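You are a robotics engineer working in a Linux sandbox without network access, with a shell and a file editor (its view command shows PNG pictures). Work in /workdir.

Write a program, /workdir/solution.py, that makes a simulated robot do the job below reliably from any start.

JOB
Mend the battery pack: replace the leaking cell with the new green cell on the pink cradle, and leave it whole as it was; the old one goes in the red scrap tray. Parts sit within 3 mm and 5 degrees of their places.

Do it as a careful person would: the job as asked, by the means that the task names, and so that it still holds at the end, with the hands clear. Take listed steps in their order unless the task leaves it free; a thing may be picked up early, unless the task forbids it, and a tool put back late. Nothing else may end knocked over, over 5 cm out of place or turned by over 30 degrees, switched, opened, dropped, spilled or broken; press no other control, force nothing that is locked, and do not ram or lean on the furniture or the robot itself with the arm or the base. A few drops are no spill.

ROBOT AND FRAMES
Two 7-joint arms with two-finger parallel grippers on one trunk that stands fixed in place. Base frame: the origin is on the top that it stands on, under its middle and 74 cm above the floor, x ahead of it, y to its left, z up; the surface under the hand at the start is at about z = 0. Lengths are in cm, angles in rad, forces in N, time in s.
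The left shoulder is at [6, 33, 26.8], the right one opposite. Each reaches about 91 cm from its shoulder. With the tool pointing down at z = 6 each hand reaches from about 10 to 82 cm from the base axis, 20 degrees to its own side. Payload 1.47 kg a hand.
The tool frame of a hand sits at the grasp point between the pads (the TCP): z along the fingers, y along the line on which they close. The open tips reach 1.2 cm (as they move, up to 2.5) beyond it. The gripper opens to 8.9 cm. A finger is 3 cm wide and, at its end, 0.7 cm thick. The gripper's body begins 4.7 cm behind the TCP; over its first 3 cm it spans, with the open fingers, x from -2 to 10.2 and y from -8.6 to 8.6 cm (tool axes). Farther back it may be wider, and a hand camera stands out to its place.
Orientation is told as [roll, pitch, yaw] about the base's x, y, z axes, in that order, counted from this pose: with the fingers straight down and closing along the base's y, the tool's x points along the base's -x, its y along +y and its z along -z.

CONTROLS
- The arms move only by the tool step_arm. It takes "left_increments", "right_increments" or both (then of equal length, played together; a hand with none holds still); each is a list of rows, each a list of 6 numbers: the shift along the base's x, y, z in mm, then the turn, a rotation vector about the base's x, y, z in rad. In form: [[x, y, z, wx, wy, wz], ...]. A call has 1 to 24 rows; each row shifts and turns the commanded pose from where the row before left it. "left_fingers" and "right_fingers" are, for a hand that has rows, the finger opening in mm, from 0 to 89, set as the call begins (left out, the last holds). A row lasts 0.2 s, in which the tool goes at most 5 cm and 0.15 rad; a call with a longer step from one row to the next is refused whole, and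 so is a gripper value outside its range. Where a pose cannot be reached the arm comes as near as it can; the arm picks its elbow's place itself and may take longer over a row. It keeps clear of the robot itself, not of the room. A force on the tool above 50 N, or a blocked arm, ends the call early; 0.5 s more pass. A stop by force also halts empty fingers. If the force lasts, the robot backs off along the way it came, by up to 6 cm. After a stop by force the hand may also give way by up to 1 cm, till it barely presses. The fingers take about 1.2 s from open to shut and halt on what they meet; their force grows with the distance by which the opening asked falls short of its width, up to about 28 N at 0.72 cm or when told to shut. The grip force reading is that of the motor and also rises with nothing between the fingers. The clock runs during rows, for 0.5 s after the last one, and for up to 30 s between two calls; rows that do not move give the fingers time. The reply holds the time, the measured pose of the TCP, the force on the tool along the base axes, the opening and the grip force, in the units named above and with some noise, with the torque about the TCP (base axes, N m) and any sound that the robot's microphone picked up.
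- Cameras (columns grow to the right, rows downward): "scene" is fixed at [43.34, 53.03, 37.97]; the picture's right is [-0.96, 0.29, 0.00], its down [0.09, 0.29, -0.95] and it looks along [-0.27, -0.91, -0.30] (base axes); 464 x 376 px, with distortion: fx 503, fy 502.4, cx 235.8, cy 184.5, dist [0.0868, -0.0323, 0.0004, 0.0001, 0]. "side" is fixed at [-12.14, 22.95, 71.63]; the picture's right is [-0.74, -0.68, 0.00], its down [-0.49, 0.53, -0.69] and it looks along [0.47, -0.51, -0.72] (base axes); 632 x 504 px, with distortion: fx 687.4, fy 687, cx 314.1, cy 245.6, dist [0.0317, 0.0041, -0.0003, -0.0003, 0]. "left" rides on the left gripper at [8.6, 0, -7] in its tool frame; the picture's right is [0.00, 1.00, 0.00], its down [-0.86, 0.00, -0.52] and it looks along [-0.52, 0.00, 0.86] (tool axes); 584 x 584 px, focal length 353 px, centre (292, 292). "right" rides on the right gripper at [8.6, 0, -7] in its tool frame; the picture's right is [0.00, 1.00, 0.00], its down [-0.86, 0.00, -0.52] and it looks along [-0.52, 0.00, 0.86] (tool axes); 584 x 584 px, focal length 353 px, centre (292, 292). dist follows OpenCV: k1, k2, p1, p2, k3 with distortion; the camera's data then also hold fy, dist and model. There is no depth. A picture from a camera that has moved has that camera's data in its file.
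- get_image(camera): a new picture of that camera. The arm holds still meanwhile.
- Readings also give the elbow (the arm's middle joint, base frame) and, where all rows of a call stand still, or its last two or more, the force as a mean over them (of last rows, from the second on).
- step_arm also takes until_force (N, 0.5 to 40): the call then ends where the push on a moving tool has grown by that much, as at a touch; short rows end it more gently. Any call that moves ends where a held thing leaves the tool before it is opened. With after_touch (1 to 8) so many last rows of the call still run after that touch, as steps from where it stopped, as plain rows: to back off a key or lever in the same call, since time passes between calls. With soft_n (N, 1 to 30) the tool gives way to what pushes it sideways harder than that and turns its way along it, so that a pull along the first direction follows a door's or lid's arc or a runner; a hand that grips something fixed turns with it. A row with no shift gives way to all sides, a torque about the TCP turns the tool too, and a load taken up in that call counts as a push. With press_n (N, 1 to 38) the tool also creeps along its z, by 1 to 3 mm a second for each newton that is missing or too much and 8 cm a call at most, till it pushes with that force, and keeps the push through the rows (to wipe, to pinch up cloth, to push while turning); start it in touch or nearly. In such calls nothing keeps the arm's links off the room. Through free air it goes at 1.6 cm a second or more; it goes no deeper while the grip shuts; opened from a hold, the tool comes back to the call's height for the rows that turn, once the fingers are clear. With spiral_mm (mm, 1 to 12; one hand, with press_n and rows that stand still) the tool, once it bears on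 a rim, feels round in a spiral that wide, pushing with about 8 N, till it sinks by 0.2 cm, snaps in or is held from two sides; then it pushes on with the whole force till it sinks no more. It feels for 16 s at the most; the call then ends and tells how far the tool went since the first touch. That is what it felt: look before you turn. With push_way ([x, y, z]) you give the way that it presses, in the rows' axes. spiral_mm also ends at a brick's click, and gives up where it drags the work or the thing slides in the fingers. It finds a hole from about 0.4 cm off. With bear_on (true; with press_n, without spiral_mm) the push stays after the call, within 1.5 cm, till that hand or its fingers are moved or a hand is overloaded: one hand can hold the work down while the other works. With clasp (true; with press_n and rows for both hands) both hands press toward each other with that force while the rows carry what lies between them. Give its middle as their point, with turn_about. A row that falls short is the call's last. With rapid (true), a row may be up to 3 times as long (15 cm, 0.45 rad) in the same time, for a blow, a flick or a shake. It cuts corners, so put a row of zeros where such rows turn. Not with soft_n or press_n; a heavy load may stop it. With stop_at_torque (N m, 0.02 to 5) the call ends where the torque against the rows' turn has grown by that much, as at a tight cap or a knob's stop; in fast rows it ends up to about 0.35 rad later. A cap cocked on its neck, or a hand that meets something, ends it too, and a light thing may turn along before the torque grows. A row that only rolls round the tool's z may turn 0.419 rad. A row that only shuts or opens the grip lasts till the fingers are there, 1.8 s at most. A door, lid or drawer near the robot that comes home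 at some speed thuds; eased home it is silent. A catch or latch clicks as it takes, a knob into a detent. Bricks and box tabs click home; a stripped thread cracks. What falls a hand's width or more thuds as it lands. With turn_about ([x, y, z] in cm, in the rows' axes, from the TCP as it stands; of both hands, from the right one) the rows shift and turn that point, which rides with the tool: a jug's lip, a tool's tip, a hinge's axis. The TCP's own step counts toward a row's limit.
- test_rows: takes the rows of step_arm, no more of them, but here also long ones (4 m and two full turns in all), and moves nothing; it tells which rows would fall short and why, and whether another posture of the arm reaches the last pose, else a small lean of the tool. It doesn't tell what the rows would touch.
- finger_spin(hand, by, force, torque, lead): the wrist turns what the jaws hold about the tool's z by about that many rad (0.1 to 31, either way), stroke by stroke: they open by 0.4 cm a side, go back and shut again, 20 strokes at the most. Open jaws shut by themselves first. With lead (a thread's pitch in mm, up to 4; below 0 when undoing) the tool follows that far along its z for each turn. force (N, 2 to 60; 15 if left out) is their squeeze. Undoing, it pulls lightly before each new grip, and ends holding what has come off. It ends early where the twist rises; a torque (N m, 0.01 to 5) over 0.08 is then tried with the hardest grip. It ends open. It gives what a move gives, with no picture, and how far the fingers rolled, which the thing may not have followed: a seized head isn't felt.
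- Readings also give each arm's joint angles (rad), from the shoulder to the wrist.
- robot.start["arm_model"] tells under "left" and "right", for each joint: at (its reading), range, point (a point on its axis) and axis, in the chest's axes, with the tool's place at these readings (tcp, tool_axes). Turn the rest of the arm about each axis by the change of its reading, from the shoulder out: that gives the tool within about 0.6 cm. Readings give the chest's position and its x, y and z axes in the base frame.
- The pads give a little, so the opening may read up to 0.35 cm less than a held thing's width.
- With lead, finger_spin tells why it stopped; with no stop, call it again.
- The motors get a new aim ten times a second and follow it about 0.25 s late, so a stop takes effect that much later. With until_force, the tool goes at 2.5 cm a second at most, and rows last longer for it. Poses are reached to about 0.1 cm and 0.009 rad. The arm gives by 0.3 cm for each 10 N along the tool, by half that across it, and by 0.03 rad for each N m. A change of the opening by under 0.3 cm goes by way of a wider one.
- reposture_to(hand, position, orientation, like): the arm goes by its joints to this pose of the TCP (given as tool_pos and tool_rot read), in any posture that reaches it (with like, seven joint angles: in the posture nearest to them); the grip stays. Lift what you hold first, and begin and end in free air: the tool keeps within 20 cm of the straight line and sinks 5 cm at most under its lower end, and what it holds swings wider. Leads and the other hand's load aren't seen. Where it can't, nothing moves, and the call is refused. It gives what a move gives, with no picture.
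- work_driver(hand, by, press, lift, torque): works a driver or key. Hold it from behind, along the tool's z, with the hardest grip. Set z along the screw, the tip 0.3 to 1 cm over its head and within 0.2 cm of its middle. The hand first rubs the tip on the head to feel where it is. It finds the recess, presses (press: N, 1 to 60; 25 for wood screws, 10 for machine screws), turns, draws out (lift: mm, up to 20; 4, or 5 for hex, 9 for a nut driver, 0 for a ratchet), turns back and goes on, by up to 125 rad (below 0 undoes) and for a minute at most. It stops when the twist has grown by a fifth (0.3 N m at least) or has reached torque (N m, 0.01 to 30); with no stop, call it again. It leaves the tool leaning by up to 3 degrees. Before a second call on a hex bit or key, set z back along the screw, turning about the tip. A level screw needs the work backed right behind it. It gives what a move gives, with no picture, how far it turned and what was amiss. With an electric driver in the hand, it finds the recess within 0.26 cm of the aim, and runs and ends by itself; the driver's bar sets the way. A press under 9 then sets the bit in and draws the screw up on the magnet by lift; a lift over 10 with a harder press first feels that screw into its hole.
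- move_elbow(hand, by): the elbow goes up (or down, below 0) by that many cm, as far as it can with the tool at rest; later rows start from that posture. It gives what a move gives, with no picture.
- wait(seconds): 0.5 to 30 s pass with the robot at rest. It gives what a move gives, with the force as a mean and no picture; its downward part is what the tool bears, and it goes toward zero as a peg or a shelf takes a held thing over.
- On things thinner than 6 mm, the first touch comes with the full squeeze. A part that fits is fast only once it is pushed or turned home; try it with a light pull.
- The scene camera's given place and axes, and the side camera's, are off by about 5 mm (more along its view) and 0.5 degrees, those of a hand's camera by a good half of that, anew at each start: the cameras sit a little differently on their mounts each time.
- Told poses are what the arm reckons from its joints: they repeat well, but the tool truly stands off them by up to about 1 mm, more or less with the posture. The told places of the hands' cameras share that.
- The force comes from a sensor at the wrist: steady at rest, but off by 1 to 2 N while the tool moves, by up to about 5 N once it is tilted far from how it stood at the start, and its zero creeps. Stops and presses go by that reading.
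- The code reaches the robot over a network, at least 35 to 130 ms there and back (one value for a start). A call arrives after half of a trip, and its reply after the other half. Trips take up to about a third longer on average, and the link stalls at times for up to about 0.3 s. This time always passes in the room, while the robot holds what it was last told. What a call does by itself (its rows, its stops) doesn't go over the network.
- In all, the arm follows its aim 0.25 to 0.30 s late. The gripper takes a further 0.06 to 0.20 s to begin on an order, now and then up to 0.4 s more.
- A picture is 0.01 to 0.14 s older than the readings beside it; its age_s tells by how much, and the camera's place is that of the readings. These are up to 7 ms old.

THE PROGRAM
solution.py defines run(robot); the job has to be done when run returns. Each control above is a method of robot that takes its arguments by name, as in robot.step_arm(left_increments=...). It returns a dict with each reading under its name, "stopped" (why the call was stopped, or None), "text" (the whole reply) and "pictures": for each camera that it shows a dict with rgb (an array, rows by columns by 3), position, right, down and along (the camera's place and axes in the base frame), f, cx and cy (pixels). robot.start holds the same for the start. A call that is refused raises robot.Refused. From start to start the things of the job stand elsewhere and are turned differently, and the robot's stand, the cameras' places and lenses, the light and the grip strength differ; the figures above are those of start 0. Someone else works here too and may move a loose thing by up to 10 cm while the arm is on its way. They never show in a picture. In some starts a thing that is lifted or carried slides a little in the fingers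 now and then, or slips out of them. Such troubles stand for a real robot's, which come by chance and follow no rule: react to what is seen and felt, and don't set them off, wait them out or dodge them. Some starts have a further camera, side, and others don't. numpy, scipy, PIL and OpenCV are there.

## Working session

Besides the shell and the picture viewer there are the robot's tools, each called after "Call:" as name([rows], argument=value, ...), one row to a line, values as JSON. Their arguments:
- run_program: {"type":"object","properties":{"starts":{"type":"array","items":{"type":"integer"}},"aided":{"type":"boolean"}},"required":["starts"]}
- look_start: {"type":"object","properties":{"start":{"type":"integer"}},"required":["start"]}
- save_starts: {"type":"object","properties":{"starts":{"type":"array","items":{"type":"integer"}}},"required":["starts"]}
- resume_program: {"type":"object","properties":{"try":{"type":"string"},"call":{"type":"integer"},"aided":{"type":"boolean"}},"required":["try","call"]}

Start 0 reads:
t: 0.0
left_tool_pos: [39.0, -4.02, 32.99]
left_tool_rot: [0.0, 0.0, 0.002]
left_ft_force: [0.0, 0.0, 0.0]
left_ft_torque: [0.0, 0.0, 0.0]
left_gripper_width: 8.88
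left_grasp_force: 0.0
left_joint angles: [0.764, 0.058, 0.08, 1.681, -0.005, 1.403, -2.293]
left_elbow: [10.69, 27.92, 55.68]
right_tool_pos: [37.4, -36.19, 23.48]
right_tool_rot: [0.002, 0.002, 0.0]
right_ft_force: [0.0, 0.0, 0.0]
right_ft_torque: [0.0, 0.0, 0.0]
right_gripper_width: 8.88
right_grasp_force: 0.0
right_joint angles: [-1.393, -1.089, 0.925, 2.445, 0.785, 1.559, 2.285]
right_elbow: [5.8, -8.21, 43.21]
chest position: [-0.02, -0.02, 26.81]
chest axes: [[1.0, 0.0, 0.0], [0.0, 1.0, 0.0], [0.0, 0.0, 1.0]]
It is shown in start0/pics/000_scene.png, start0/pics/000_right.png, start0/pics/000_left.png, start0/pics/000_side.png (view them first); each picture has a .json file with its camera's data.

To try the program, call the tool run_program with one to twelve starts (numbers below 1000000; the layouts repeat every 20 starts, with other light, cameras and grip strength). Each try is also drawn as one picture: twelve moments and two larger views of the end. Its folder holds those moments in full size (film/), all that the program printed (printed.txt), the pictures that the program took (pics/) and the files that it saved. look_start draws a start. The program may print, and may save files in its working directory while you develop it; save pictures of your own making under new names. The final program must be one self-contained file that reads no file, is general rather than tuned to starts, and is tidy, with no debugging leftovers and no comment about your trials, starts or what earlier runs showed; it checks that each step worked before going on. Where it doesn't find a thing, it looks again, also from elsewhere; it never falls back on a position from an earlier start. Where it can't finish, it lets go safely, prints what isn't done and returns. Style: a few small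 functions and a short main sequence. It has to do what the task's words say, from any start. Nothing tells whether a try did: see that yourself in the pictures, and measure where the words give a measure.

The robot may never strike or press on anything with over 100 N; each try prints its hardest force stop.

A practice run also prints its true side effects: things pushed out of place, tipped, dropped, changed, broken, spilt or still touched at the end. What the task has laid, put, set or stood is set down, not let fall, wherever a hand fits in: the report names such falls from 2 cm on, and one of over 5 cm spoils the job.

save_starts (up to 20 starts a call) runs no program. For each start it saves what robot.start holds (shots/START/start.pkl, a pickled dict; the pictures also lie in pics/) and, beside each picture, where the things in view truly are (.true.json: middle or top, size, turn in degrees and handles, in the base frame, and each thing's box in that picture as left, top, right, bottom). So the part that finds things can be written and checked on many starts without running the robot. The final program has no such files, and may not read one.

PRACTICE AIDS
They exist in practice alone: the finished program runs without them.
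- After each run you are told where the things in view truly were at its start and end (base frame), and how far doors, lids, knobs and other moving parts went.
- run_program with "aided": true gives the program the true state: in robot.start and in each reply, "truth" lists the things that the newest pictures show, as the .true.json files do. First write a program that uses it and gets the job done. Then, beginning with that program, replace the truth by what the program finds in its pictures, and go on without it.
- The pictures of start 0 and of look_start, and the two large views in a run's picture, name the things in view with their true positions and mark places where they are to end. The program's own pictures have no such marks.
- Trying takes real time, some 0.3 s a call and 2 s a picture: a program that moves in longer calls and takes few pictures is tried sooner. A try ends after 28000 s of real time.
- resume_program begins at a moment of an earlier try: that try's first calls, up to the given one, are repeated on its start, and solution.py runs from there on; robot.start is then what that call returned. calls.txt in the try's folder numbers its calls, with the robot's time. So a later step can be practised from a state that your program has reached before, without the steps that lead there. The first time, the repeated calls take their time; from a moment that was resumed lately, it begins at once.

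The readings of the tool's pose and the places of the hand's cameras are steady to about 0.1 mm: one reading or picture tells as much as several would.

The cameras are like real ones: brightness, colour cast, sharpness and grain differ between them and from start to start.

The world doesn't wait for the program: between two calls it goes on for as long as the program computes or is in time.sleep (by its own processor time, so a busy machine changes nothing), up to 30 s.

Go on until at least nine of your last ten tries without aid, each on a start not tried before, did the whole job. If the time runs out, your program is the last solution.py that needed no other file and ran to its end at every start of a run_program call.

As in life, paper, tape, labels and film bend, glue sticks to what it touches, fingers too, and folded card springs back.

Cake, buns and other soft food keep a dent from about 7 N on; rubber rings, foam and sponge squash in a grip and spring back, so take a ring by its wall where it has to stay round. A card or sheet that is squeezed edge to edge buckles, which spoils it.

```bash
cd /workdir; ls -laR . | head -50; cat start0/pics/*.json; nproc; python3 -V; pip list 2>/dev/null
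```

```text
.:
total 16
drwxr-xr-x  4 agent agent 4096 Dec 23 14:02 .
drwxr-xr-x 22 root  root  4096 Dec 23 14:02 ..
drwxr-xr-x  2 agent agent 4096 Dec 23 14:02 pics
drwxr-xr-x  3 agent agent 4096 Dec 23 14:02 start0

./pics:
total 8
drwxr-xr-x 2 agent agent 4096 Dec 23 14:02 .
drwxr-xr-x 4 agent agent 4096 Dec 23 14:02 ..

./start0:
total 12
drwxr-xr-x 3 agent agent 4096 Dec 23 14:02 .
drwxr-xr-x 4 agent agent 4096 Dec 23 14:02 ..
drwxr-xr-x 2 agent agent 4096 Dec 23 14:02 pics

./start0/pics:
total 1596
drwxr-xr-x 2 agent agent   4096 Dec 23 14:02 .
drwxr-xr-x 3 agent agent   4096 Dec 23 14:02 ..
-rw-r--r-- 1 agent agent    191 Jan  1  1970 000_left.json
-rw-r--r-- 1 agent agent 509959 Jan  1  1970 000_left.png
-rw-r--r-- 1 agent agent    190 Jan  1  1970 000_right.json
-rw-r--r-- 1 agent agent 468161 Jan  1  1970 000_right.png
-rw-r--r-- 1 agent agent    272 Jan  1  1970 000_scene.json
-rw-r--r-- 1 agent agent 210879 Jan  1  1970 000_scene.png
-rw-r--r-- 1 agent agent    274 Jan  1  1970 000_side.json
-rw-r--r-- 1 agent agent 410736 Jan  1  1970 000_side.png
{"position": [30.28, -4.01, 39.94], "right": [-0.002, 1.0, -0.0001], "down": [0.8558, 0.0018, 0.5172], "along": [0.5172, 0.001, -0.8558], "f": 353.1, "cx": 292.0, "cy": 292.0, "age_s": 0.026}{"position": [28.8, -36.15, 30.49], "right": [-0.0015, 1.0, 0.0001], "down": [0.8566, 0.0012, 0.516], "along": [0.516, 0.0008, -0.8566], "f": 353.1, "cx": 292.0, "cy": 292.0, "age_s": 0.027}{"position": [43.34, 53.03, 37.97], "right": [-0.9583, 0.2858, 0.0], "down": [0.0856, 0.287, -0.9541], "along": [-0.2726, -0.9143, -0.2995], "f": 503.0, "cx": 235.8, "cy": 184.5, "fy": 502.4, "dist": [0.0868, -0.0323, 0.0004, 0.0001, 0], "model": "radial", "age_s": 0.019}{"position": [-12.14, 22.95, 71.63], "right": [-0.7374, -0.6755, 0.0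], "down": [-0.4877, 0.5324, -0.6919], "along": [0.4673, -0.5102, -0.722], "f": 687.4, "cx": 314.1, "cy": 245.6, "fy": 687.0, "dist": [0.0317, 0.0041, -0.0003, -0.0003, 0], "model": "radial", "age_s": 0.03}2
Python 3.13.15
```

View /workdir/start0/pics/000_scene.png

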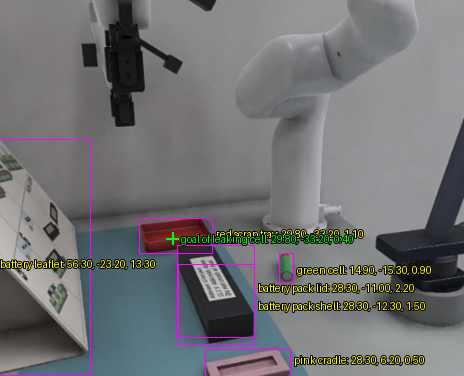

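View /workdir/start0/pics/000_right.png

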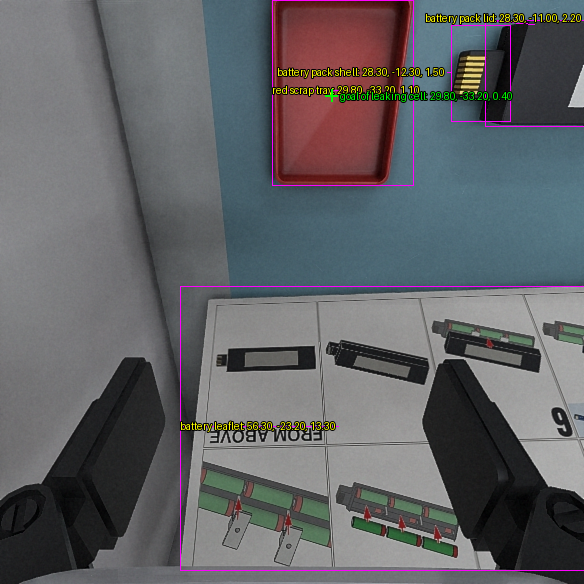

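View /workdir/start0/pics/000_left.png

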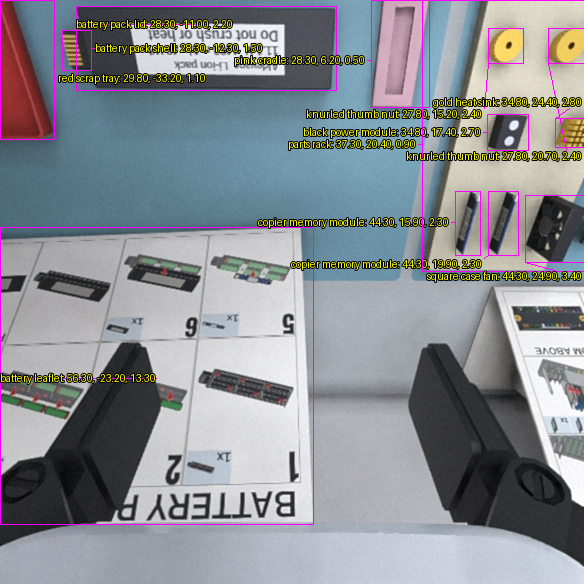

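View /workdir/start0/pics/000_side.png

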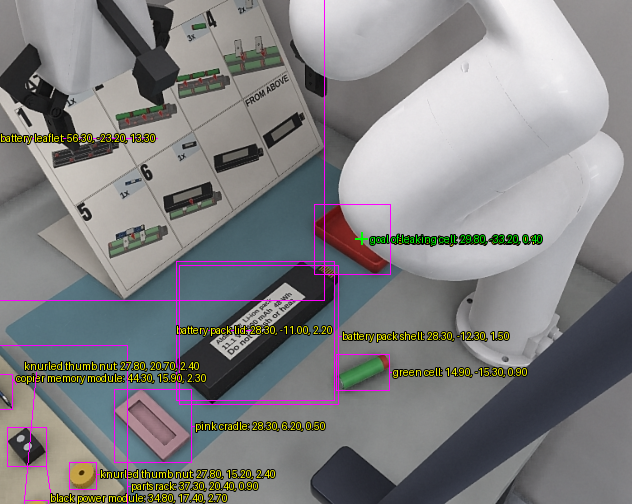

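Call:
save_starts(starts=[0,1,2,3,4,5,6,7,8,9,10,11,12,13,14,15,16,17,18,19])

```text
shots/0: start.pkl, pics/000_scene.true.json, pics/000_right.true.json, pics/000_left.true.json, pics/000_side.true.json
shots/1: start.pkl, pics/000_scene.true.json, pics/000_right.true.json, pics/000_left.true.json, pics/000_side.true.json
shots/2: start.pkl, pics/000_scene.true.json, pics/000_right.true.json, pics/000_left.true.json, pics/000_side.true.json
shots/3: start.pkl, pics/000_scene.true.json, pics/000_right.true.json, pics/000_left.true.json, pics/000_side.true.json
shots/4: start.pkl, pics/000_scene.true.json, pics/000_right.true.json, pics/000_left.true.json, pics/000_side.true.json
shots/5: start.pkl, pics/000_scene.true.json, pics/000_right.true.json, pics/000_left.true.json, pics/000_side.true.json
shots/6: start.pkl, pics/000_scene.true.json, pics/000_right.true.json, pics/000_left.true.json, pics/000_side.true.json
shots/7: start.pkl, pics/000_scene.true.json, pics/000_right.true.json, pics/000_left.true.json, pics/000_side.true.json
shots/8: start.pkl, pics/000_scene.true.json, pics/000_right.true.json, pics/000_left.true.json, pics/000_side.true.json
shots/9: start.pkl, pics/000_scene.true.json, pics/000_right.true.json, pics/000_left.true.json, pics/000_side.true.json
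shots/10: start.pkl, pics/000_scene.true.json, pics/000_right.true.json, pics/000_left.true.json, pics/000_side.true.json
shots/11: start.pkl, pics/000_scene.true.json, pics/000_right.true.json, pics/000_left.true.json, pics/000_side.true.json
shots/12: start.pkl, pics/000_scene.true.json, pics/000_right.true.json, pics/000_left.true.json, pics/000_side.true.json
shots/13: start.pkl, pics/000_scene.true.json, pics/000_right.true.json, pics/000_left.true.json, pics/000_side.true.json
shots/14: start.pkl, pics/000_scene.true.json, pics/000_right.true.json, pics/000_left.true.json, pics/000_side.true.json
shots/15: start.pkl, pics/000_scene.true.json, pics/000_right.true.json, pics/000_left.true.json, pics/000_side.true.json
shots/16: start.pkl, pics/000_scene.true.json, pics/000_right.true.json, pics/000_left.true.json, pics/000_side.true.json
shots/17: start.pkl, pics/000_scene.true.json, pics/000_right.true.json, pics/000_left.true.json, pics/000_side.true.json
shots/18: start.pkl, pics/000_scene.true.json, pics/000_right.true.json, pics/000_left.true.json, pics/000_side.true.json
shots/19: start.pkl, pics/000_scene.true.json, pics/000_right.true.json, pics/000_left.true.json, pics/000_side.true.json
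```

```bash
cd /workdir; ls -R shots/0; cat shots/0/pics/000_side.true.json; echo; python3 -c "
import pickle,json,glob
s=pickle.load(open('shots/0/start.pkl','rb'))
for k,v in s.items():
    if k!='pictures': print(k,v)
for i in range(20):
    d={}
    for f in glob.glob(f'shots/{i}/pics/*.true.json'):
        j=json.load(open(f))
        for t in (j if isinstance(j,list) else j.get('things')):
            d[t['name']+str(t.get('middle',t.get('top')))]=t
    print(i)
    for k,t in sorted(d.items()):
        print('   ',{a:b for a,b in t.items() if a!='box'})
" | head -c 14000
```

```text
shots/0:
pics
start.pkl

shots/0/pics:
000_left.json
000_left.png
000_left.true.json
000_right.json
000_right.png
000_right.true.json
000_scene.json
000_scene.png
000_scene.true.json
000_side.json
000_side.png
000_side.true.json
{"time_s": 0.0, "things": [{"name": "green cell", "centre": [14.9, -15.3, 0.9], "size": [6.5, 1.8, 1.8], "yaw": -109.0, "tilt": 0, "foot_top_z": [0.0, 1.8], "box": [336, 354, 389, 390]}, {"name": "battery pack lid", "centre": [28.3, -11.0, 2.2], "size": [21.6, 5.9, 2.5], "yaw": -90.0, "tilt": 0, "foot_top_z": [1.0, 3.5], "box": [176, 261, 334, 400]}, {"name": "scrap", "top": [29.8, -33.2, 0.4], "size": [11.4, 8.4], "yaw": 0.0}, {"name": "red scrap tray", "centre": [29.8, -33.2, 1.1], "size": [12.0, 9.0, 2.2], "yaw": 0.0, "tilt": 0, "foot_top_z": [0.0, 2.2], "box": [314, 204, 390, 274]}, {"name": "battery leaflet", "centre": [56.3, -23.2, 13.3], "size": [42.0, 19.3, 26.5], "yaw": -87.0, "tilt": 0, "foot_top_z": [0.0, 26.5], "box": [-10, -18, 324, 300]}, {"name": "battery pack shell", "centre": [28.3, -12.3, 1.5], "size": [24.2, 5.9, 3.0], "yaw": -90.0, "tilt": 0, "foot_top_z": [0.0, 3.1], "box": [179, 265, 338, 404]}, {"name": "pink cradle", "centre": [28.3, 6.2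, 0.5], "size": [9.0, 4.0, 0.9], "yaw": 0.0, "tilt": 0, "foot_top_z": [0.0, 0.9], "box": [114, 389, 191, 462]}, {"name": "copier memory module", "centre": [44.3, 15.9, 2.3], "size": [0.3, 6.8, 3.0], "yaw": -90.0, "tilt": 1, "foot_top_z": [0.8, 3.8], "box": [-15, 374, 12, 409]}, {"name": "black power module", "centre": [34.8, 17.4, 2.7], "size": [2.2, 3.0, 1.8], "yaw": -90.0, "tilt": 0, "foot_top_z": [1.8, 3.6], "box": [7, 427, 46, 466]}, {"name": "knurled thumb nut", "centre": [27.8, 15.2, 2.4], "size": [2.4, 2.4, 1.2], "yaw": 90.0, "tilt": 0, "foot_top_z": [1.8, 3.0], "box": [69, 462, 96, 489]}, {"name": "copier memory module", "centre": [44.3, 19.9, 2.3], "size": [0.3, 6.8, 3.0], "yaw": -90.0, "tilt": 1, "foot_top_z": [0.8, 3.8]}, {"name": "parts rack", "centre": [37.3, 20.4, 0.9], "size": [14.8, 27.0, 1.8], "yaw": -90.0, "tilt": 0, "foot_top_z": [0.0, 1.8], "box": [-16, 345, 127, 509]}, {"name": "knurled thumb nut", "centre": [27.8, 20.7, 2.4], "size": [2.4, 2.4, 1.2], "yaw": 90.0, "tilt": 0, "foot_top_z": [1.8, 3.0], "box": [24, 500, 48, 508]}, {"name": "gold heat sink", "centre": [34.8, 24.4, 2.8], "size": [2.4, 2.4, 2.0], "yaw": -90.0, "tilt": 0, "foot_top_z": [1.8, 3.8]}, {"name": "square case fan", "centre": [44.3, 24.9, 3.4], "size": [1.5, 6.0, 6.0], "yaw": -90.0, "tilt": 0, "foot_top_z": [0.4, 6.4]}]}
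stopped None
text t: 0.0
left_tool_pos: [39.0, -4.02, 32.99]
left_tool_rot: [0.0, 0.0, 0.002]
left_ft_force: [0.0, 0.0, 0.0]
left_ft_torque: [0.0, 0.0, 0.0]
left_gripper_width: 8.88
left_grasp_force: 0.0
left_joint angles: [0.764, 0.058, 0.08, 1.681, -0.005, 1.403, -2.293]
left_elbow: [10.69, 27.92, 55.68]
right_tool_pos: [37.4, -36.19, 23.48]
right_tool_rot: [0.002, 0.002, 0.0]
right_ft_force: [0.0, 0.0, 0.0]
right_ft_torque: [0.0, 0.0, 0.0]
right_gripper_width: 8.88
right_grasp_force: 0.0
right_joint angles: [-1.393, -1.089, 0.925, 2.445, 0.785, 1.559, 2.285]
right_elbow: [5.8, -8.21, 43.21]
chest position: [-0.02, -0.02, 26.81]
chest axes: [[1.0, 0.0, 0.0], [0.0, 1.0, 0.0], [0.0, 0.0, 1.0]]
t 0.0
left_tool_pos [39.0, -4.02, 32.99]
left_tool_rot [0.0, 0.0, 0.002]
left_ft_force [0.0, 0.0, 0.0]
left_ft_torque [0.0, 0.0, 0.0]
left_gripper_width 8.88
left_grasp_force 0.0
left_joint angles [0.764, 0.058, 0.08, 1.681, -0.005, 1.403, -2.293]
left_elbow [10.69, 27.92, 55.68]
right_tool_pos [37.4, -36.19, 23.48]
right_tool_rot [0.002, 0.002, 0.0]
right_ft_force [0.0, 0.0, 0.0]
right_ft_torque [0.0, 0.0, 0.0]
right_gripper_width 8.88
right_grasp_force 0.0
right_joint angles [-1.393, -1.089, 0.925, 2.445, 0.785, 1.559, 2.285]
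right_elbow [5.8, -8.21, 43.21]
chest position [-0.02, -0.02, 26.81]
chest axes [[1.0, 0.0, 0.0], [0.0, 1.0, 0.0], [0.0, 0.0, 1.0]]
arm_model {'left': {'at': [0.76498, 0.05812, 0.08116, 1.68075, -0.00506, 1.40359, -2.29389], 'range': [[-3.05433, 3.05433], [-2.02458, 2.05949], [-3.05433, 3.05433], [-0.05236, 3.15905], [-3.05433, 3.05433], [-1.65806, 3.10669], [-3.05433, 3.05433]], 'point': [[6.0, 33.0, 0.0], [6.0, 33.0, 0.0], [7.23, 31.82, 29.25], [10.7, 27.9, 28.95], [33.96, 1.65, 30.87], [33.96, 1.65, 30.87], [38.99, -4.03, 21.16]], 'axis': [[0.0, 0.0, -1.0], [0.6925, 0.7214, 0.0], [-0.0419, 0.0402, -0.9983], [0.7486, 0.663, -0.0047], [-0.6531, 0.7386, 0.1672], [0.7492, 0.6624, 0.0003], [0.0003, -0.0008, 1.0]], 'slides': [False, False, False, False, False, False, False], 'tcp': [38.98, -4.02, 6.18], 'tool_axes': [[-1.0, -0.0009, 0.0004], [-0.0009, 1.0, 0.0008], [-0.0003, 0.0008, -1.0]]}, 'right': {'at': [-1.39347, -1.08874, 0.92485, 2.44538, 0.7854, 1.55893, 2.28499], 'range': [[-3.05433, 3.05433], [-2.02458, 2.05949], [-3.05433, 3.05433], [-0.05236, 3.15905], [-3.05433, 3.05433], [-1.65806, 3.10669], [-3.05433, 3.05433]], 'point': [[6.0, -33.0, 0.0], [6.0, -33.0, 0.0], [1.42, -7.45, 13.59], [5.81, -8.15, 16.39], [32.45, -30.47, 21.39], [32.45, -30.47, 21.39], [37.41, -36.2, 11.68]], 'axis': [[0.0, 0.0, 1.0], [0.9843, 0.1764, 0.0], [-0.1563, 0.8721, 0.4637], [0.5272, 0.4706, -0.7075], [0.6555, -0.755, -0.0138], [0.7551, 0.6556, -0.0006], [-0.0017, 0.001, -1.0]], 'slides': [False, False, False, False, False, False, False], 'tcp': [37.39, -36.19, -3.3], 'tool_axes': [[-1.0, -0.0007, 0.0017], [-0.0007, 1.0, 0.001], [-0.0017, 0.001, -1.0]]}}
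0
    {'name': 'battery leaflet', 'centre': [56.3, -23.2, 13.3], 'size': [42.0, 19.3, 26.5], 'yaw': -87.0, 'tilt': 0, 'foot_top_z': [0.0, 26.5]}
    {'name': 'battery pack lid', 'centre': [28.3, -11.0, 2.2], 'size': [21.6, 5.9, 2.5], 'yaw': -90.0, 'tilt': 0, 'foot_top_z': [1.0, 3.5]}
    {'name': 'battery pack shell', 'centre': [28.3, -12.3, 1.5], 'size': [24.2, 5.9, 3.0], 'yaw': -90.0, 'tilt': 0, 'foot_top_z': [0.0, 3.1]}
    {'name': 'black power module', 'centre': [34.8, 17.4, 2.7], 'size': [2.2, 3.0, 1.8], 'yaw': -90.0, 'tilt': 0, 'foot_top_z': [1.8, 3.6]}
    {'name': 'copier memory module', 'centre': [44.3, 19.9, 2.3], 'size': [0.3, 6.8, 3.0], 'yaw': -90.0, 'tilt': 1, 'foot_top_z': [0.8, 3.8]}
    {'name': 'gold heat sink', 'centre': [34.8, 24.4, 2.8], 'size': [2.4, 2.4, 2.0], 'yaw': -90.0, 'tilt': 0, 'foot_top_z': [1.8, 3.8]}
    {'name': 'green cell', 'centre': [14.9, -15.3, 0.9], 'size': [6.5, 1.8, 1.8], 'yaw': -109.0, 'tilt': 0, 'foot_top_z': [0.0, 1.8]}
    {'name': 'knurled thumb nut', 'centre': [27.8, 20.7, 2.4], 'size': [2.4, 2.4, 1.2], 'yaw': 90.0, 'tilt': 0, 'foot_top_z': [1.8, 3.0]}
    {'name': 'parts rack', 'centre': [37.3, 20.4, 0.9], 'size': [14.8, 27.0, 1.8], 'yaw': -90.0, 'tilt': 0, 'foot_top_z': [0.0, 1.8]}
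    {'name': 'pink cradle', 'centre': [28.3, 6.2, 0.5], 'size': [9.0, 4.0, 0.9], 'yaw': 0.0, 'tilt': 0, 'foot_top_z': [0.0, 0.9]}
    {'name': 'red scrap tray', 'centre': [29.8, -33.2, 1.1], 'size': [12.0, 9.0, 2.2], 'yaw': 0.0, 'tilt': 0, 'foot_top_z': [0.0, 2.2]}
    {'name': 'scrap', 'top': [29.8, -33.2, 0.4], 'size': [11.4, 8.4], 'yaw': 0.0}
    {'name': 'square case fan', 'centre': [44.3, 24.9, 3.4], 'size': [1.5, 6.0, 6.0], 'yaw': -90.0, 'tilt': 0, 'foot_top_z': [0.4, 6.4]}
1
    {'name': 'battery leaflet', 'centre': [47.2, -24.4, 13.3], 'size': [42.0, 19.3, 26.5], 'yaw': -91.0, 'tilt': 0, 'foot_top_z': [0.0, 26.5]}
    {'name': 'battery pack lid', 'centre': [18.3, -16.0, 2.2], 'size': [21.6, 5.9, 2.5], 'yaw': -90.0, 'tilt': 0, 'foot_top_z': [1.0, 3.5]}
    {'name': 'battery pack shell', 'centre': [18.3, -17.3, 1.5], 'size': [24.2, 5.9, 3.0], 'yaw': -90.0, 'tilt': 0, 'foot_top_z': [0.0, 3.1]}
    {'name': 'copier memory module', 'centre': [34.3, 14.9, 2.3], 'size': [0.3, 6.8, 3.0], 'yaw': -90.0, 'tilt': 1, 'foot_top_z': [0.8, 3.8]}
    {'name': 'green cell', 'centre': [30.2, -19.1, 0.9], 'size': [6.5, 1.8, 1.8], 'yaw': 145.0, 'tilt': 0, 'foot_top_z': [0.0, 1.8]}
    {'name': 'knurled thumb nut', 'centre': [17.8, 15.7, 2.4], 'size': [2.4, 2.4, 1.2], 'yaw': 90.0, 'tilt': 0, 'foot_top_z': [1.8, 3.0]}
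    {'name': 'parts rack', 'centre': [27.3, 15.4, 0.9], 'size': [14.8, 27.0, 1.8], 'yaw': -90.0, 'tilt': 0, 'foot_top_z': [0.0, 1.8]}
    {'name': 'pink cradle', 'centre': [18.3, 1.2, 0.5], 'size': [9.0, 4.0, 0.9], 'yaw': 0.0, 'tilt': 0, 'foot_top_z': [0.0, 0.9]}
    {'name': 'purple boot stick', 'centre': [17.8, 20.4, 3.3], 'size': [0.8, 1.7, 4.5], 'yaw': -90.0, 'tilt': 0, 'foot_top_z': [1.0, 5.5]}
    {'name': 'red scrap tray', 'centre': [19.8, -38.2, 1.1], 'size': [12.0, 9.0, 2.2], 'yaw': 0.0, 'tilt': 0, 'foot_top_z': [0.0, 2.2]}
    {'name': 'scrap', 'top': [19.8, -38.2, 0.4], 'size': [11.4, 8.4], 'yaw': 0.0}
2
    {'name': 'battery leaflet', 'centre': [56.4, -16.6, 13.3], 'size': [42.0, 19.3, 26.5], 'yaw': -88.0, 'tilt': 0, 'foot_top_z': [0.0, 26.5]}
    {'name': 'battery pack lid', 'centre': [28.3, -11.0, 2.2], 'size': [21.6, 5.9, 2.5], 'yaw': -90.0, 'tilt': 0, 'foot_top_z': [1.0, 3.5]}
    {'name': 'battery pack shell', 'centre': [28.3, -12.3, 1.5], 'size': [24.2, 5.9, 3.0], 'yaw': -90.0, 'tilt': 0, 'foot_top_z': [0.0, 3.1]}
    {'name': 'black power module', 'centre': [34.8, 17.4, 2.7], 'size': [2.2, 3.0, 1.8], 'yaw': -90.0, 'tilt': 0, 'foot_top_z': [1.8, 3.6]}
    {'name': 'copier memory module', 'centre': [44.3, 19.9, 2.3], 'size': [0.3, 6.8, 3.0], 'yaw': -90.0, 'tilt': 1, 'foot_top_z': [0.8, 3.8]}
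    {'name': 'gold heat sink', 'centre': [34.8, 24.4, 2.8], 'size': [2.4, 2.4, 2.0], 'yaw': -90.0, 'tilt': 0, 'foot_top_z': [1.8, 3.8]}
    {'name': 'green cell', 'centre': [13.7, -15.0, 0.9], 'size': [6.5, 1.8, 1.8], 'yaw': -147.0, 'tilt': 0, 'foot_top_z': [0.0, 1.8]}
    {'name': 'knurled thumb nut', 'centre': [27.8, 20.7, 2.4], 'size': [2.4, 2.4, 1.2], 'yaw': 90.0, 'tilt': 0, 'foot_top_z': [1.8, 3.0]}
    {'name': 'parts rack', 'centre': [37.3, 20.4, 0.9], 'size': [14.8, 27.0, 1.8], 'yaw': -90.0, 'tilt': 0, 'foot_top_z': [0.0, 1.8]}
    {'name': 'pink cradle', 'centre': [28.3, 6.2, 0.5], 'size': [9.0, 4.0, 0.9], 'yaw': 0.0, 'tilt': 0, 'foot_top_z': [0.0, 0.9]}
    {'name': 'purple boot stick', 'centre': [27.8, 25.4, 3.3], 'size': [0.8, 1.7, 4.5], 'yaw': -90.0, 'tilt': 0, 'foot_top_z': [1.0, 5.5]}
    {'name': 'red scrap tray', 'centre': [38.5, -19.0, 1.1], 'size': [12.0, 9.0, 2.2], 'yaw': -79.0, 'tilt': 0, 'foot_top_z': [0.0, 2.2]}
    {'name': 'scrap', 'top': [38.5, -19.0, 0.4], 'size': [11.4, 8.4], 'yaw': -79.0}
    {'name': 'square case fan', 'centre': [44.3, 24.9, 3.4], 'size': [1.5, 6.0, 6.0], 'yaw': -90.0, 'tilt': 0, 'foot_top_z': [0.4, 6.4]}
3
    {'name': 'battery leaflet', 'centre': [46.2, -23.1, 13.3], 'size': [42.0, 19.3, 26.5], 'yaw': -71.0, 'tilt': 0, 'foot_top_z': [0.0, 26.5]}
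    {'name': 'battery pack lid', 'centre': [18.3, -16.0, 2.2], 'size': [21.6, 5.9, 2.5], 'yaw': -90.0, 'tilt': 0, 'foot_top_z': [1.0, 3.5]}
    {'name': 'battery pack shell', 'centre': [18.3, -17.3, 1.5], 'size': [24.2, 5.9, 3.0], 'yaw': -90.0, 'tilt': 0, 'foot_top_z': [0.0, 3.1]}
    {'name': 'black power module', 'centre': [24.8, 12.4, 2.7], 'size': [2.2, 3.0, 1.8], 'yaw': -90.0, 'tilt': 0, 'foot_top_z': [1.8, 3.6]}
    {'name': 'copier memory module', 'centre': [34.3, 14.9, 2.3], 'size': [0.3, 6.8, 3.0], 'yaw': -90.0, 'tilt': 1, 'foot_top_z': [0.8, 3.8]}
    {'name': 'gold heat sink', 'centre': [24.8, 19.4, 2.8], 'size': [2.4, 2.4, 2.0], 'yaw': -90.0, 'tilt': 0, 'foot_top_z': [1.8, 3.8]}
    {'name': 'green cell', 'centre': [25.2, -27.5, 0.9], 'size': [6.5, 1.8, 1.8], 'yaw': 119.0, 'tilt': 0, 'foot_top_z': [0.0, 1.8]}
    {'name': 'knurled thumb nut', 'centre': [17.8, 10.2, 2.4], 'size': [2.4, 2.4, 1.2], 'yaw': 90.0, 'tilt': 0, 'foot_top_z': [1.8, 3.0]}
    {'name': 'parts rack', 'centre': [27.3, 15.4, 0.9], 'size': [14.8, 27.0, 1.8], 'yaw': -90.0, 'tilt': 0, 'foot_top_z': [0.0, 1.8]}
    {'name': 'pink cradle', 'centre': [18.3, 1.2, 0.5], 'size': [9.0, 4.0, 0.9], 'yaw': 0.0, 'tilt': 0, 'foot_top_z': [0.0, 0.9]}
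    {'name': 'red scrap tray', 'centre': [19.8, -38.2, 1.1], 'size': [12.0, 9.0, 2.2], 'yaw': 0.0, 'tilt': 0, 'foot_top_z': [0.0, 2.2]}
    {'name': 'scrap', 'top': [19.8, -38.2, 0.4], 'size': [11.4, 8.4], 'yaw': 0.0}
    {'name': 'square case fan', 'centre': [34.3, 19.9, 3.4], 'size': [1.5, 6.0, 6.0], 'yaw': -90.0, 'tilt': 0, 'foot_top_z': [0.4, 6.4]}
4
    {'name': 'battery leaflet', 'centre': [53.9, -17.2, 13.3], 'size': [42.0, 19.3, 26.5], 'yaw': -87.0, 'tilt': 0, 'foot_top_z': [0.0, 26.5]}
    {'name': 'battery pack lid', 'centre': [28.3, -11.0, 2.2], 'size': [21.6, 5.9, 2.5], 'yaw': -90.0, 'tilt': 0, 'foot_top_z': [1.0, 3.5]}
    {'name': 'battery pack shell', 'centre': [28.3, -12.3, 1.5], 'size': [24.2, 5.9, 3.0], 'yaw': -90.0, 'tilt': 0, 'foot_top_z': [0.0, 3.1]}
    {'name': 'black power module', 'centre': [34.8, 17.4, 2.7], 'size': [2.2, 3.0, 1.8], 'yaw': -90.0, 'tilt': 0, 'foot_top_z': [1.8, 3.6]}
    {'name': 'copier memory module', 'centre': [44.3, 19.9, 2.3], 'size': [0.3, 6.8, 3.0], 'yaw': -90.0, 'tilt': 1, 'foot_top_z': [0.8, 3.8]}
    {'name': 'gold heat sink', 'centre': [34.8, 24.4, 2.8], 'size': [2.4, 2.4, 2.0], 'yaw': -90.0, 'tilt': 0, 'foot_top_z': [1.8, 3.8]}
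    {'name': 'green cell', 'centre': [36.5, -10.4, 0.9], 'size': [6.5, 1.8, 1.8], 'yaw': 134.0, 'tilt': 0, 'foot_top_z': [0.0, 1.8]}
    {'name': 'knurled thumb nut', 'centre': [27.8, 20.7, 2.4], 'size': [2.4, 2.4, 1.2], 'yaw': 90.0, 'tilt': 0, 'foot_top_z': [1.8, 3.0]}
    {'name': 'parts rack', 'centre': [37.3, 20.4, 0.9], 'size': [14.8, 27.0, 1.8], 'yaw': -90.0, 'tilt': 0, 'foot_top_z': [0.0, 1.8]}
    {'name': 'pink cradle', 'centre': [28.3, 6.2, 0.5], 'size': [9.0, 4.0, 0.9], 'yaw': 0.0, 'tilt': 0, 'foot_top_z': [0.0, 0.9]}
    {'name': 'red scrap tray', 'centre': [29.8, -33.2, 1.1], 'size': [12.0, 9.0, 2.2], 'yaw': 0.0, 'tilt': 0, 'foot_top_z': [0.0, 2.2]}
    {'name': 'scrap', 'top': [29.8, -33.2, 0.4], 'size': [11.4, 8.4], 'yaw': 0.0}
    {'name': 'square case fan', 'centre': [44.3, 24.9, 3.4], 'size': [1.5, 6.0, 6.0], 'yaw': -90.0, 'tilt': 0, 'foot_top_z': [0.4, 6.4]}
5
    {'name': 'battery leaflet', 'centre': [59.8, -12.1, 13.3], 'size': [42.0, 19.3, 26.5], 'yaw': -93.0, 'tilt': 0, 'foot_top_z': [0.0, 26.5]}
    {'name': 'battery pack lid', 'centre': [28.3, -11.0, 2.2], 'size': [21.6, 5.9, 2.5], 'yaw': -90.0, 'tilt': 0, 'foot_top_z': [1.0, 3.5]}
    {'name': 'battery pack shell', 'centre': [28.3, -12.3, 1.5], 'size': [24.2, 5.9, 3.0], 'yaw': -90.0, 'tilt': 0, 'foot_top_z': [0.0, 3.1]}
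    {'name': 'black power module', 'centre': [34.8, 17.4, 2.7], 'size': [2.2, 3.0, 1.8], 'yaw': -90.0, 'tilt': 0, 'foot_top_z': [1.8, 3.6]}
    {'name': 'copier memory module', 'centre': [44.3, 19.9, 2.3], 'size': [0.3, 6.8, 3.0], 'yaw': -90.0, 'tilt': 1, 'foot_top_z': [0.8, 3.8]}
    {'name': 'green cell', 'centre': [17.2, -3.6, 0.9], 'size': [6.5, 1.8, 1.8], 'yaw': 176.0, 'tilt': 0, 'foot_top_z': [0.0, 1.8]}
    {'name': 'knurled thumb nut', 'centre': [27.8, 15.2, 2.4], 'size': [2.4, 2.4, 1.2], 'yaw': 90.0, 'tilt': 0, 'foot_top_z': [1.8, 3.0]}
    {'name': 'parts rack', 'centre': [37.3, 20.4, 0.9], 'size': [14.8, 27.0, 1.8], 'yaw': -90.0, 'tilt': 0, 'foot_top_z': [0.0, 1.8]}
    {'name': 'pink cradle', 'centre': [28.3, 6.2, 0.5], 'size': [9.0, 4.0, 0.9], 'yaw': 0.0, 'tilt': 0, 'foot_top_z': [0.0, 0.9]}
    {'name': 'red scrap tray', 'centre': [39.4, -19.3, 1.1], 'size': [12.0, 9.0, 2.2], 'yaw': 113.0, 'tilt': 0, 'foot_top_z': [0.0, 2.2]}
    {'name': 'scrap', 'top': [39.4, -19.3, 0.4], 'size': [11.4, 8.4], 'yaw': 113.0}
    {'name': 'square case fan', 'centre': [44.3, 24.9, 3.4], 'size': [1.5, 6.0, 6.0], 'yaw': -90.0, 'tilt': 0, 'foot_top_z': [0.4, 6.4]}
6
    {'name': 'battery leaflet', 'centre': [48.4, -19.1, 13.3], 'size': [42.0, 19.3, 26.5], 'yaw': -90.0, 'tilt': 0, 'foot_top_z': [0.0, 26.5]}
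    {'name': 'battery pack lid', 'centre': [18.3, -16.0, 2.2], 'size': [21.6, 5.9, 2.5], 'yaw': -90.0, 'tilt': 0, 'foot_top_z': [1.0, 3.5]}
    {'name': 'battery pack shell', 'centre': [18.3, -17.3, 1.5], 'size': [24.2, 5.9, 3.0], 'yaw': -90.0, 'tilt': 0, 'foot_top_z': [0.0, 3.1]}
    {'name': 'black power module', 'centre': [24.8, 12.4, 2.7], 'size': [2.2, 3.0, 1.8], 'yaw': -90.0, 'tilt': 0, 'foot_top_z': [1.8, 3.6]}
    {'name': 'copier memory module', 'centre': [34.3, 14.9, 2.3], 'size': [0.3, 6.8, 3.0], 'yaw': -90.0, 'tilt': 1, 'foot_top_z': [0.8, 3.8]}
    {'name': 'gold heat sink', 'centre': [24.8, 19.4, 2.8], 'size': [2.4, 2.4, 2.0], 'yaw': -90.0, 'tilt': 0, 'foot_top_z': [1.8, 3.8]}
    {'name': 'green cell', 'centre': [28.4, -27.5, 0.9], 'size': [6.5, 1.8, 1.8], 'yaw': 165.0, 'tilt':Traceback (most recent call last):
  File "<string>", line 14, in <module>
    print('   ',{a:b for a,b in t.items() if a!='box'})
    ~~~~~^^^^^^^^^^^^^^^^^^^^^^^^^^^^^^^^^^^^^^^^^^^^^^
BrokenPipeError: [Errno 32] Broken pipe
```

```bash
cd /workdir; cat > summ.py <<'E'
import pickle,json,glob,sys
for i in map(int,sys.argv[1:]):
    d={}
    for f in glob.glob(f'shots/{i}/pics/*.true.json'):
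        for t in json.load(open(f))['things']:
            d[t['name']+str(t.get('centre'))]=t
    s=pickle.load(open(f'shots/{i}/start.pkl','rb'))
    print(i,list(s['pictures']),'L',s['left_tool_pos'],'R',s['right_tool_pos'],'scene',s['pictures']['scene']['position'],s['pictures']['scene']['rgb'].shape,s['pictures']['left']['rgb'].shape,s['pictures']['left']['f'])
    o=[]
    for k,t in sorted(d.items()):
        if any(w in k for w in('battery','cell','cradle','tray','rack')): o.append(f"{t['name'].split()[-1]} {t['centre']} {t['yaw']:.0f}")
    print('    ','; '.join(o))
E
python3 summ.py $(seq 0 19)
python3 -c "
import pickle,cv2,numpy as np
ims=[]
for i in range(20):
    s=pickle.load(open(f'shots/{i}/start.pkl','rb'))
    ims.append(cv2.resize(s['pictures']['scene']['rgb'][...,::-1],(400,320)))
cv2.imwrite('pics/scenes.png',np.vstack([np.hstack(ims[k*5:k*5+5]) for k in range(4)]))
"
```

```text
0 ['scene', 'right', 'left', 'side'] L [39.0, -4.02, 32.99] R [37.4, -36.19, 23.48] scene [43.34 53.03 37.97] (376, 464, 3) (584, 584, 3) 353.1
     leaflet [56.3, -23.2, 13.3] -87; lid [28.3, -11.0, 2.2] -90; shell [28.3, -12.3, 1.5] -90; cell [14.9, -15.3, 0.9] -109; rack [37.3, 20.4, 0.9] -90; cradle [28.3, 6.2, 0.5] 0; tray [29.8, -33.2, 1.1] 0
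1 ['scene', 'right', 'left', 'side'] L [46.12, -3.56, 21.49] R [38.08, -45.7, 34.49] scene [-46.17  57.89  62.9 ] (376, 464, 3) (584, 584, 3) 353.1
     leaflet [47.2, -24.4, 13.3] -91; lid [18.3, -16.0, 2.2] -90; shell [18.3, -17.3, 1.5] -90; cell [30.2, -19.1, 0.9] 145; rack [27.3, 15.4, 0.9] -90; cradle [18.3, 1.2, 0.5] 0; tray [19.8, -38.2, 1.1] 0
2 ['scene', 'right', 'left', 'side'] L [51.56, -0.61, 26.33] R [46.26, -40.26, 28.69] scene [32.68 52.39 44.24] (376, 464, 3) (584, 584, 3) 353.1
     leaflet [56.4, -16.6, 13.3] -88; lid [28.3, -11.0, 2.2] -90; shell [28.3, -12.3, 1.5] -90; cell [13.7, -15.0, 0.9] -147; rack [37.3, 20.4, 0.9] -90; cradle [28.3, 6.2, 0.5] 0; tray [38.5, -19.0, 1.1] -79
3 ['scene', 'right', 'left', 'side'] L [38.54, -7.25, 32.34] R [36.23, -44.01, 25.28] scene [23.17 48.72 33.54] (376, 464, 3) (584, 584, 3) 353.1
     leaflet [46.2, -23.1, 13.3] -71; lid [18.3, -16.0, 2.2] -90; shell [18.3, -17.3, 1.5] -90; cell [25.2, -27.5, 0.9] 119; rack [27.3, 15.4, 0.9] -90; cradle [18.3, 1.2, 0.5] 0; tray [19.8, -38.2, 1.1] 0
4 ['scene', 'right', 'left', 'side'] L [38.88, -4.74, 31.7] R [36.28, -40.22, 31.53] scene [35.95 50.99 35.42] (376, 464, 3) (584, 584, 3) 353.1
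     leaflet [53.9, -17.2, 13.3] -87; lid [28.3, -11.0, 2.2] -90; shell [28.3, -12.3, 1.5] -90; cell [36.5, -10.4, 0.9] 134; rack [37.3, 20.4, 0.9] -90; cradle [28.3, 6.2, 0.5] 0; tray [29.8, -33.2, 1.1] 0
5 ['scene', 'right', 'left', 'side'] L [46.27, -0.63, 26.23] R [37.44, -38.09, 33.85] scene [29.45 60.19 34.4 ] (376, 464, 3) (584, 584, 3) 353.1
     leaflet [59.8, -12.1, 13.3] -93; lid [28.3, -11.0, 2.2] -90; shell [28.3, -12.3, 1.5] -90; cell [17.2, -3.6, 0.9] 176; rack [37.3, 20.4, 0.9] -90; cradle [28.3, 6.2, 0.5] 0; tray [39.4, -19.3, 1.1] 113
6 ['scene', 'right', 'left', 'side'] L [46.2, -3.03, 27.28] R [26.23, -38.11, 26.7] scene [-54.69  52.94  62.55] (376, 464, 3) (584, 584, 3) 353.1
     leaflet [48.4, -19.1, 13.3] -90; lid [18.3, -16.0, 2.2] -90; shell [18.3, -17.3, 1.5] -90; cell [28.4, -27.5, 0.9] 165; rack [27.3, 15.4, 0.9] -90; cradle [18.3, 1.2, 0.5] 0; tray [19.8, -38.2, 1.1] 0
7 ['scene', 'right', 'left', 'side'] L [46.27, -0.57, 28.28] R [39.0, -45.17, 34.51] scene [ 0.25 25.98 74.69] (376, 464, 3) (584, 584, 3) 353.1
     leaflet [57.3, -16.5, 13.3] -90; lid [28.3, -16.0, 2.2] -90; shell [28.3, -17.3, 1.5] -90; cell [40.7, -11.1, 0.9] -113; rack [37.3, 15.4, 0.9] -90; cradle [28.3, 1.2, 0.5] 0; tray [38.3, -24.0, 1.1] -98
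8 ['scene', 'right', 'left', 'side'] L [45.63, -7.9, 27.16] R [30.06, -35.18, 27.27] scene [10.95 56.67 38.81] (376, 464, 3) (584, 584, 3) 353.1
     leaflet [54.0, -16.1, 13.3] -101; lid [23.3, -11.0, 2.2] -90; shell [23.3, -12.3, 1.5] -90; cell [35.2, -14.1, 0.9] -157; rack [32.3, 20.4, 0.9] -90; cradle [23.3, 6.2, 0.5] 0; tray [24.8, -33.2, 1.1] 0
9 ['scene', 'right', 'left', 'side'] L [38.48, -7.3, 34.41] R [33.75, -43.12, 25.41] scene [ 24.14 -10.14  93.92] (376, 464, 3) (584, 584, 3) 353.1
     leaflet [44.7, -22.0, 13.3] -74; lid [18.3, -16.0, 2.2] -90; shell [18.3, -17.3, 1.5] -90; cell [8.8, -9.9, 0.9] 23; rack [27.3, 15.4, 0.9] -90; cradle [18.3, 1.2, 0.5] 0; tray [19.8, -38.2, 1.1] 0
10 ['scene', 'right', 'left', 'side'] L [46.29, -0.46, 31.22] R [34.08, -44.54, 34.53] scene [11.09 54.42 39.07] (376, 464, 3) (584, 584, 3) 353.1
     leaflet [51.3, -17.6, 13.3] -88; lid [23.3, -16.0, 2.2] -90; shell [23.3, -17.3, 1.5] -90; cell [34.1, -17.0, 0.9] 47; rack [32.3, 15.4, 0.9] -90; cradle [23.3, 1.2, 0.5] 0; tray [24.8, -38.2, 1.1] 0
11 ['scene', 'right', 'left', 'side'] L [45.89, -6.03, 21.5] R [26.29, -38.12, 24.36] scene [15.14 54.76 49.01] (376, 464, 3) (584, 584, 3) 353.1
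     leaflet [60.0, -17.2, 13.3] -94; lid [28.3, -16.0, 2.2] -90; shell [28.3, -17.3, 1.5] -90; cell [38.6, -11.9, 0.9] -177; rack [37.3, 15.4, 0.9] -90; cradle [28.3, 1.2, 0.5] 0; tray [18.6, -20.7, 1.1] 92
12 ['scene', 'right', 'left', 'side'] L [46.21, 0.4, 31.59] R [28.81, -39.67, 33.79] scene [ 9.58 51.13 45.47] (376, 464, 3) (584, 584, 3) 353.1
     leaflet [56.4, -21.7, 13.3] -104; lid [28.3, -11.0, 2.2] -90; shell [28.3, -12.3, 1.5] -90; cell [18.0, -6.3, 0.9] 62; rack [37.3, 20.4, 0.9] -90; cradle [28.3, 6.2, 0.5] 0; tray [29.8, -33.2, 1.1] 0
13 ['scene', 'right', 'left', 'side'] L [45.59, -8.08, 28.18] R [25.32, -38.68, 25.29] scene [11.43 48.46 38.94] (376, 464, 3) (584, 584, 3) 353.1
     leaflet [54.3, -24.0, 13.3] -92; lid [23.3, -16.0, 2.2] -90; shell [23.3, -17.3, 1.5] -90; cell [36.4, -17.8, 0.9] -170; rack [32.3, 15.4, 0.9] -90; cradle [23.3, 1.2, 0.5] 0; tray [24.8, -38.2, 1.1] 0
14 ['scene', 'right', 'left', 'side'] L [39.02, -3.44, 32.51] R [32.23, -45.09, 32.92] scene [46.99 46.07 36.66] (376, 464, 3) (584, 584, 3) 353.1
     leaflet [41.1, -25.6, 13.3] -85; lid [18.3, -16.0, 2.2] -90; shell [18.3, -17.3, 1.5] -90; cell [2.0, -15.8, 0.9] -34; rack [27.3, 15.4, 0.9] -90; cradle [18.3, 1.2, 0.5] 0; tray [19.8, -38.2, 1.1] 0
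15 ['scene', 'right', 'left', 'side'] L [39.01, -3.4, 31.29] R [35.95, -39.5, 33.23] scene [-31.42  30.63  46.41] (376, 464, 3) (584, 584, 3) 353.1
     leaflet [53.6, -25.1, 13.3] -80; lid [28.3, -11.0, 2.2] -90; shell [28.3, -12.3, 1.5] -90; cell [18.1, 3.3, 0.9] -3; rack [37.3, 20.4, 0.9] -90; cradle [28.3, 6.2, 0.5] 0; tray [29.8, -33.2, 1.1] 0
16 ['scene', 'right', 'left', 'side'] L [46.14, -3.55, 24.52] R [27.57, -37.15, 24.1] scene [33.39 48.67 47.11] (376, 464, 3) (584, 584, 3) 353.1
     leaflet [56.8, -12.6, 13.3] -73; lid [28.3, -11.0, 2.2] -90; shell [28.3, -12.3, 1.5] -90; cell [15.0, -4.7, 0.9] 42; rack [37.3, 20.4, 0.9] -90; cradle [28.3, 6.2, 0.5] 0; tray [29.8, -33.2, 1.1] 0
17 ['scene', 'right', 'left', 'side'] L [38.66, -5.95, 28.51] R [27.28, -37.42, 30.67] scene [-30.37  28.73  44.53] (376, 464, 3) (584, 584, 3) 353.1
     leaflet [53.4, -24.0, 13.3] -89; lid [28.3, -11.0, 2.2] -90; shell [28.3, -12.3, 1.5] -90; cell [7.8, -12.2, 0.9] 3; rack [37.3, 20.4, 0.9] -90; cradle [28.3, 6.2, 0.5] 0; tray [29.8, -33.2, 1.1] 0
18 ['scene', 'right', 'left', 'side'] L [39.02, -2.96, 29.53] R [31.34, -34.05, 29.62] scene [35.52 86.12 62.2 ] (376, 464, 3) (584, 584, 3) 353.1
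     leaflet [51.4, -14.5, 13.3] -74; lid [23.3, -11.0, 2.2] -90; shell [23.3, -12.3, 1.5] -90; cell [31.6, 5.1, 0.9] -98; rack [32.3, 20.4, 0.9] -90; cradle [23.3, 6.2, 0.5] 0; tray [24.8, -33.2, 1.1] 0
19 ['scene', 'right', 'left', 'side'] L [39.0, -3.71, 33.09] R [30.5, -34.8, 26.75] scene [14.28 57.54 28.89] (376, 464, 3) (584, 584, 3) 353.1
     leaflet [54.6, -21.5, 13.3] -107; lid [28.3, -11.0, 2.2] -90; shell [28.3, -12.3, 1.5] -90; cell [17.4, -22.9, 0.9] -48; rack [37.3, 20.4, 0.9] -90; cradle [28.3, 6.2, 0.5] 0; tray [29.8, -33.2, 1.1] 0
```

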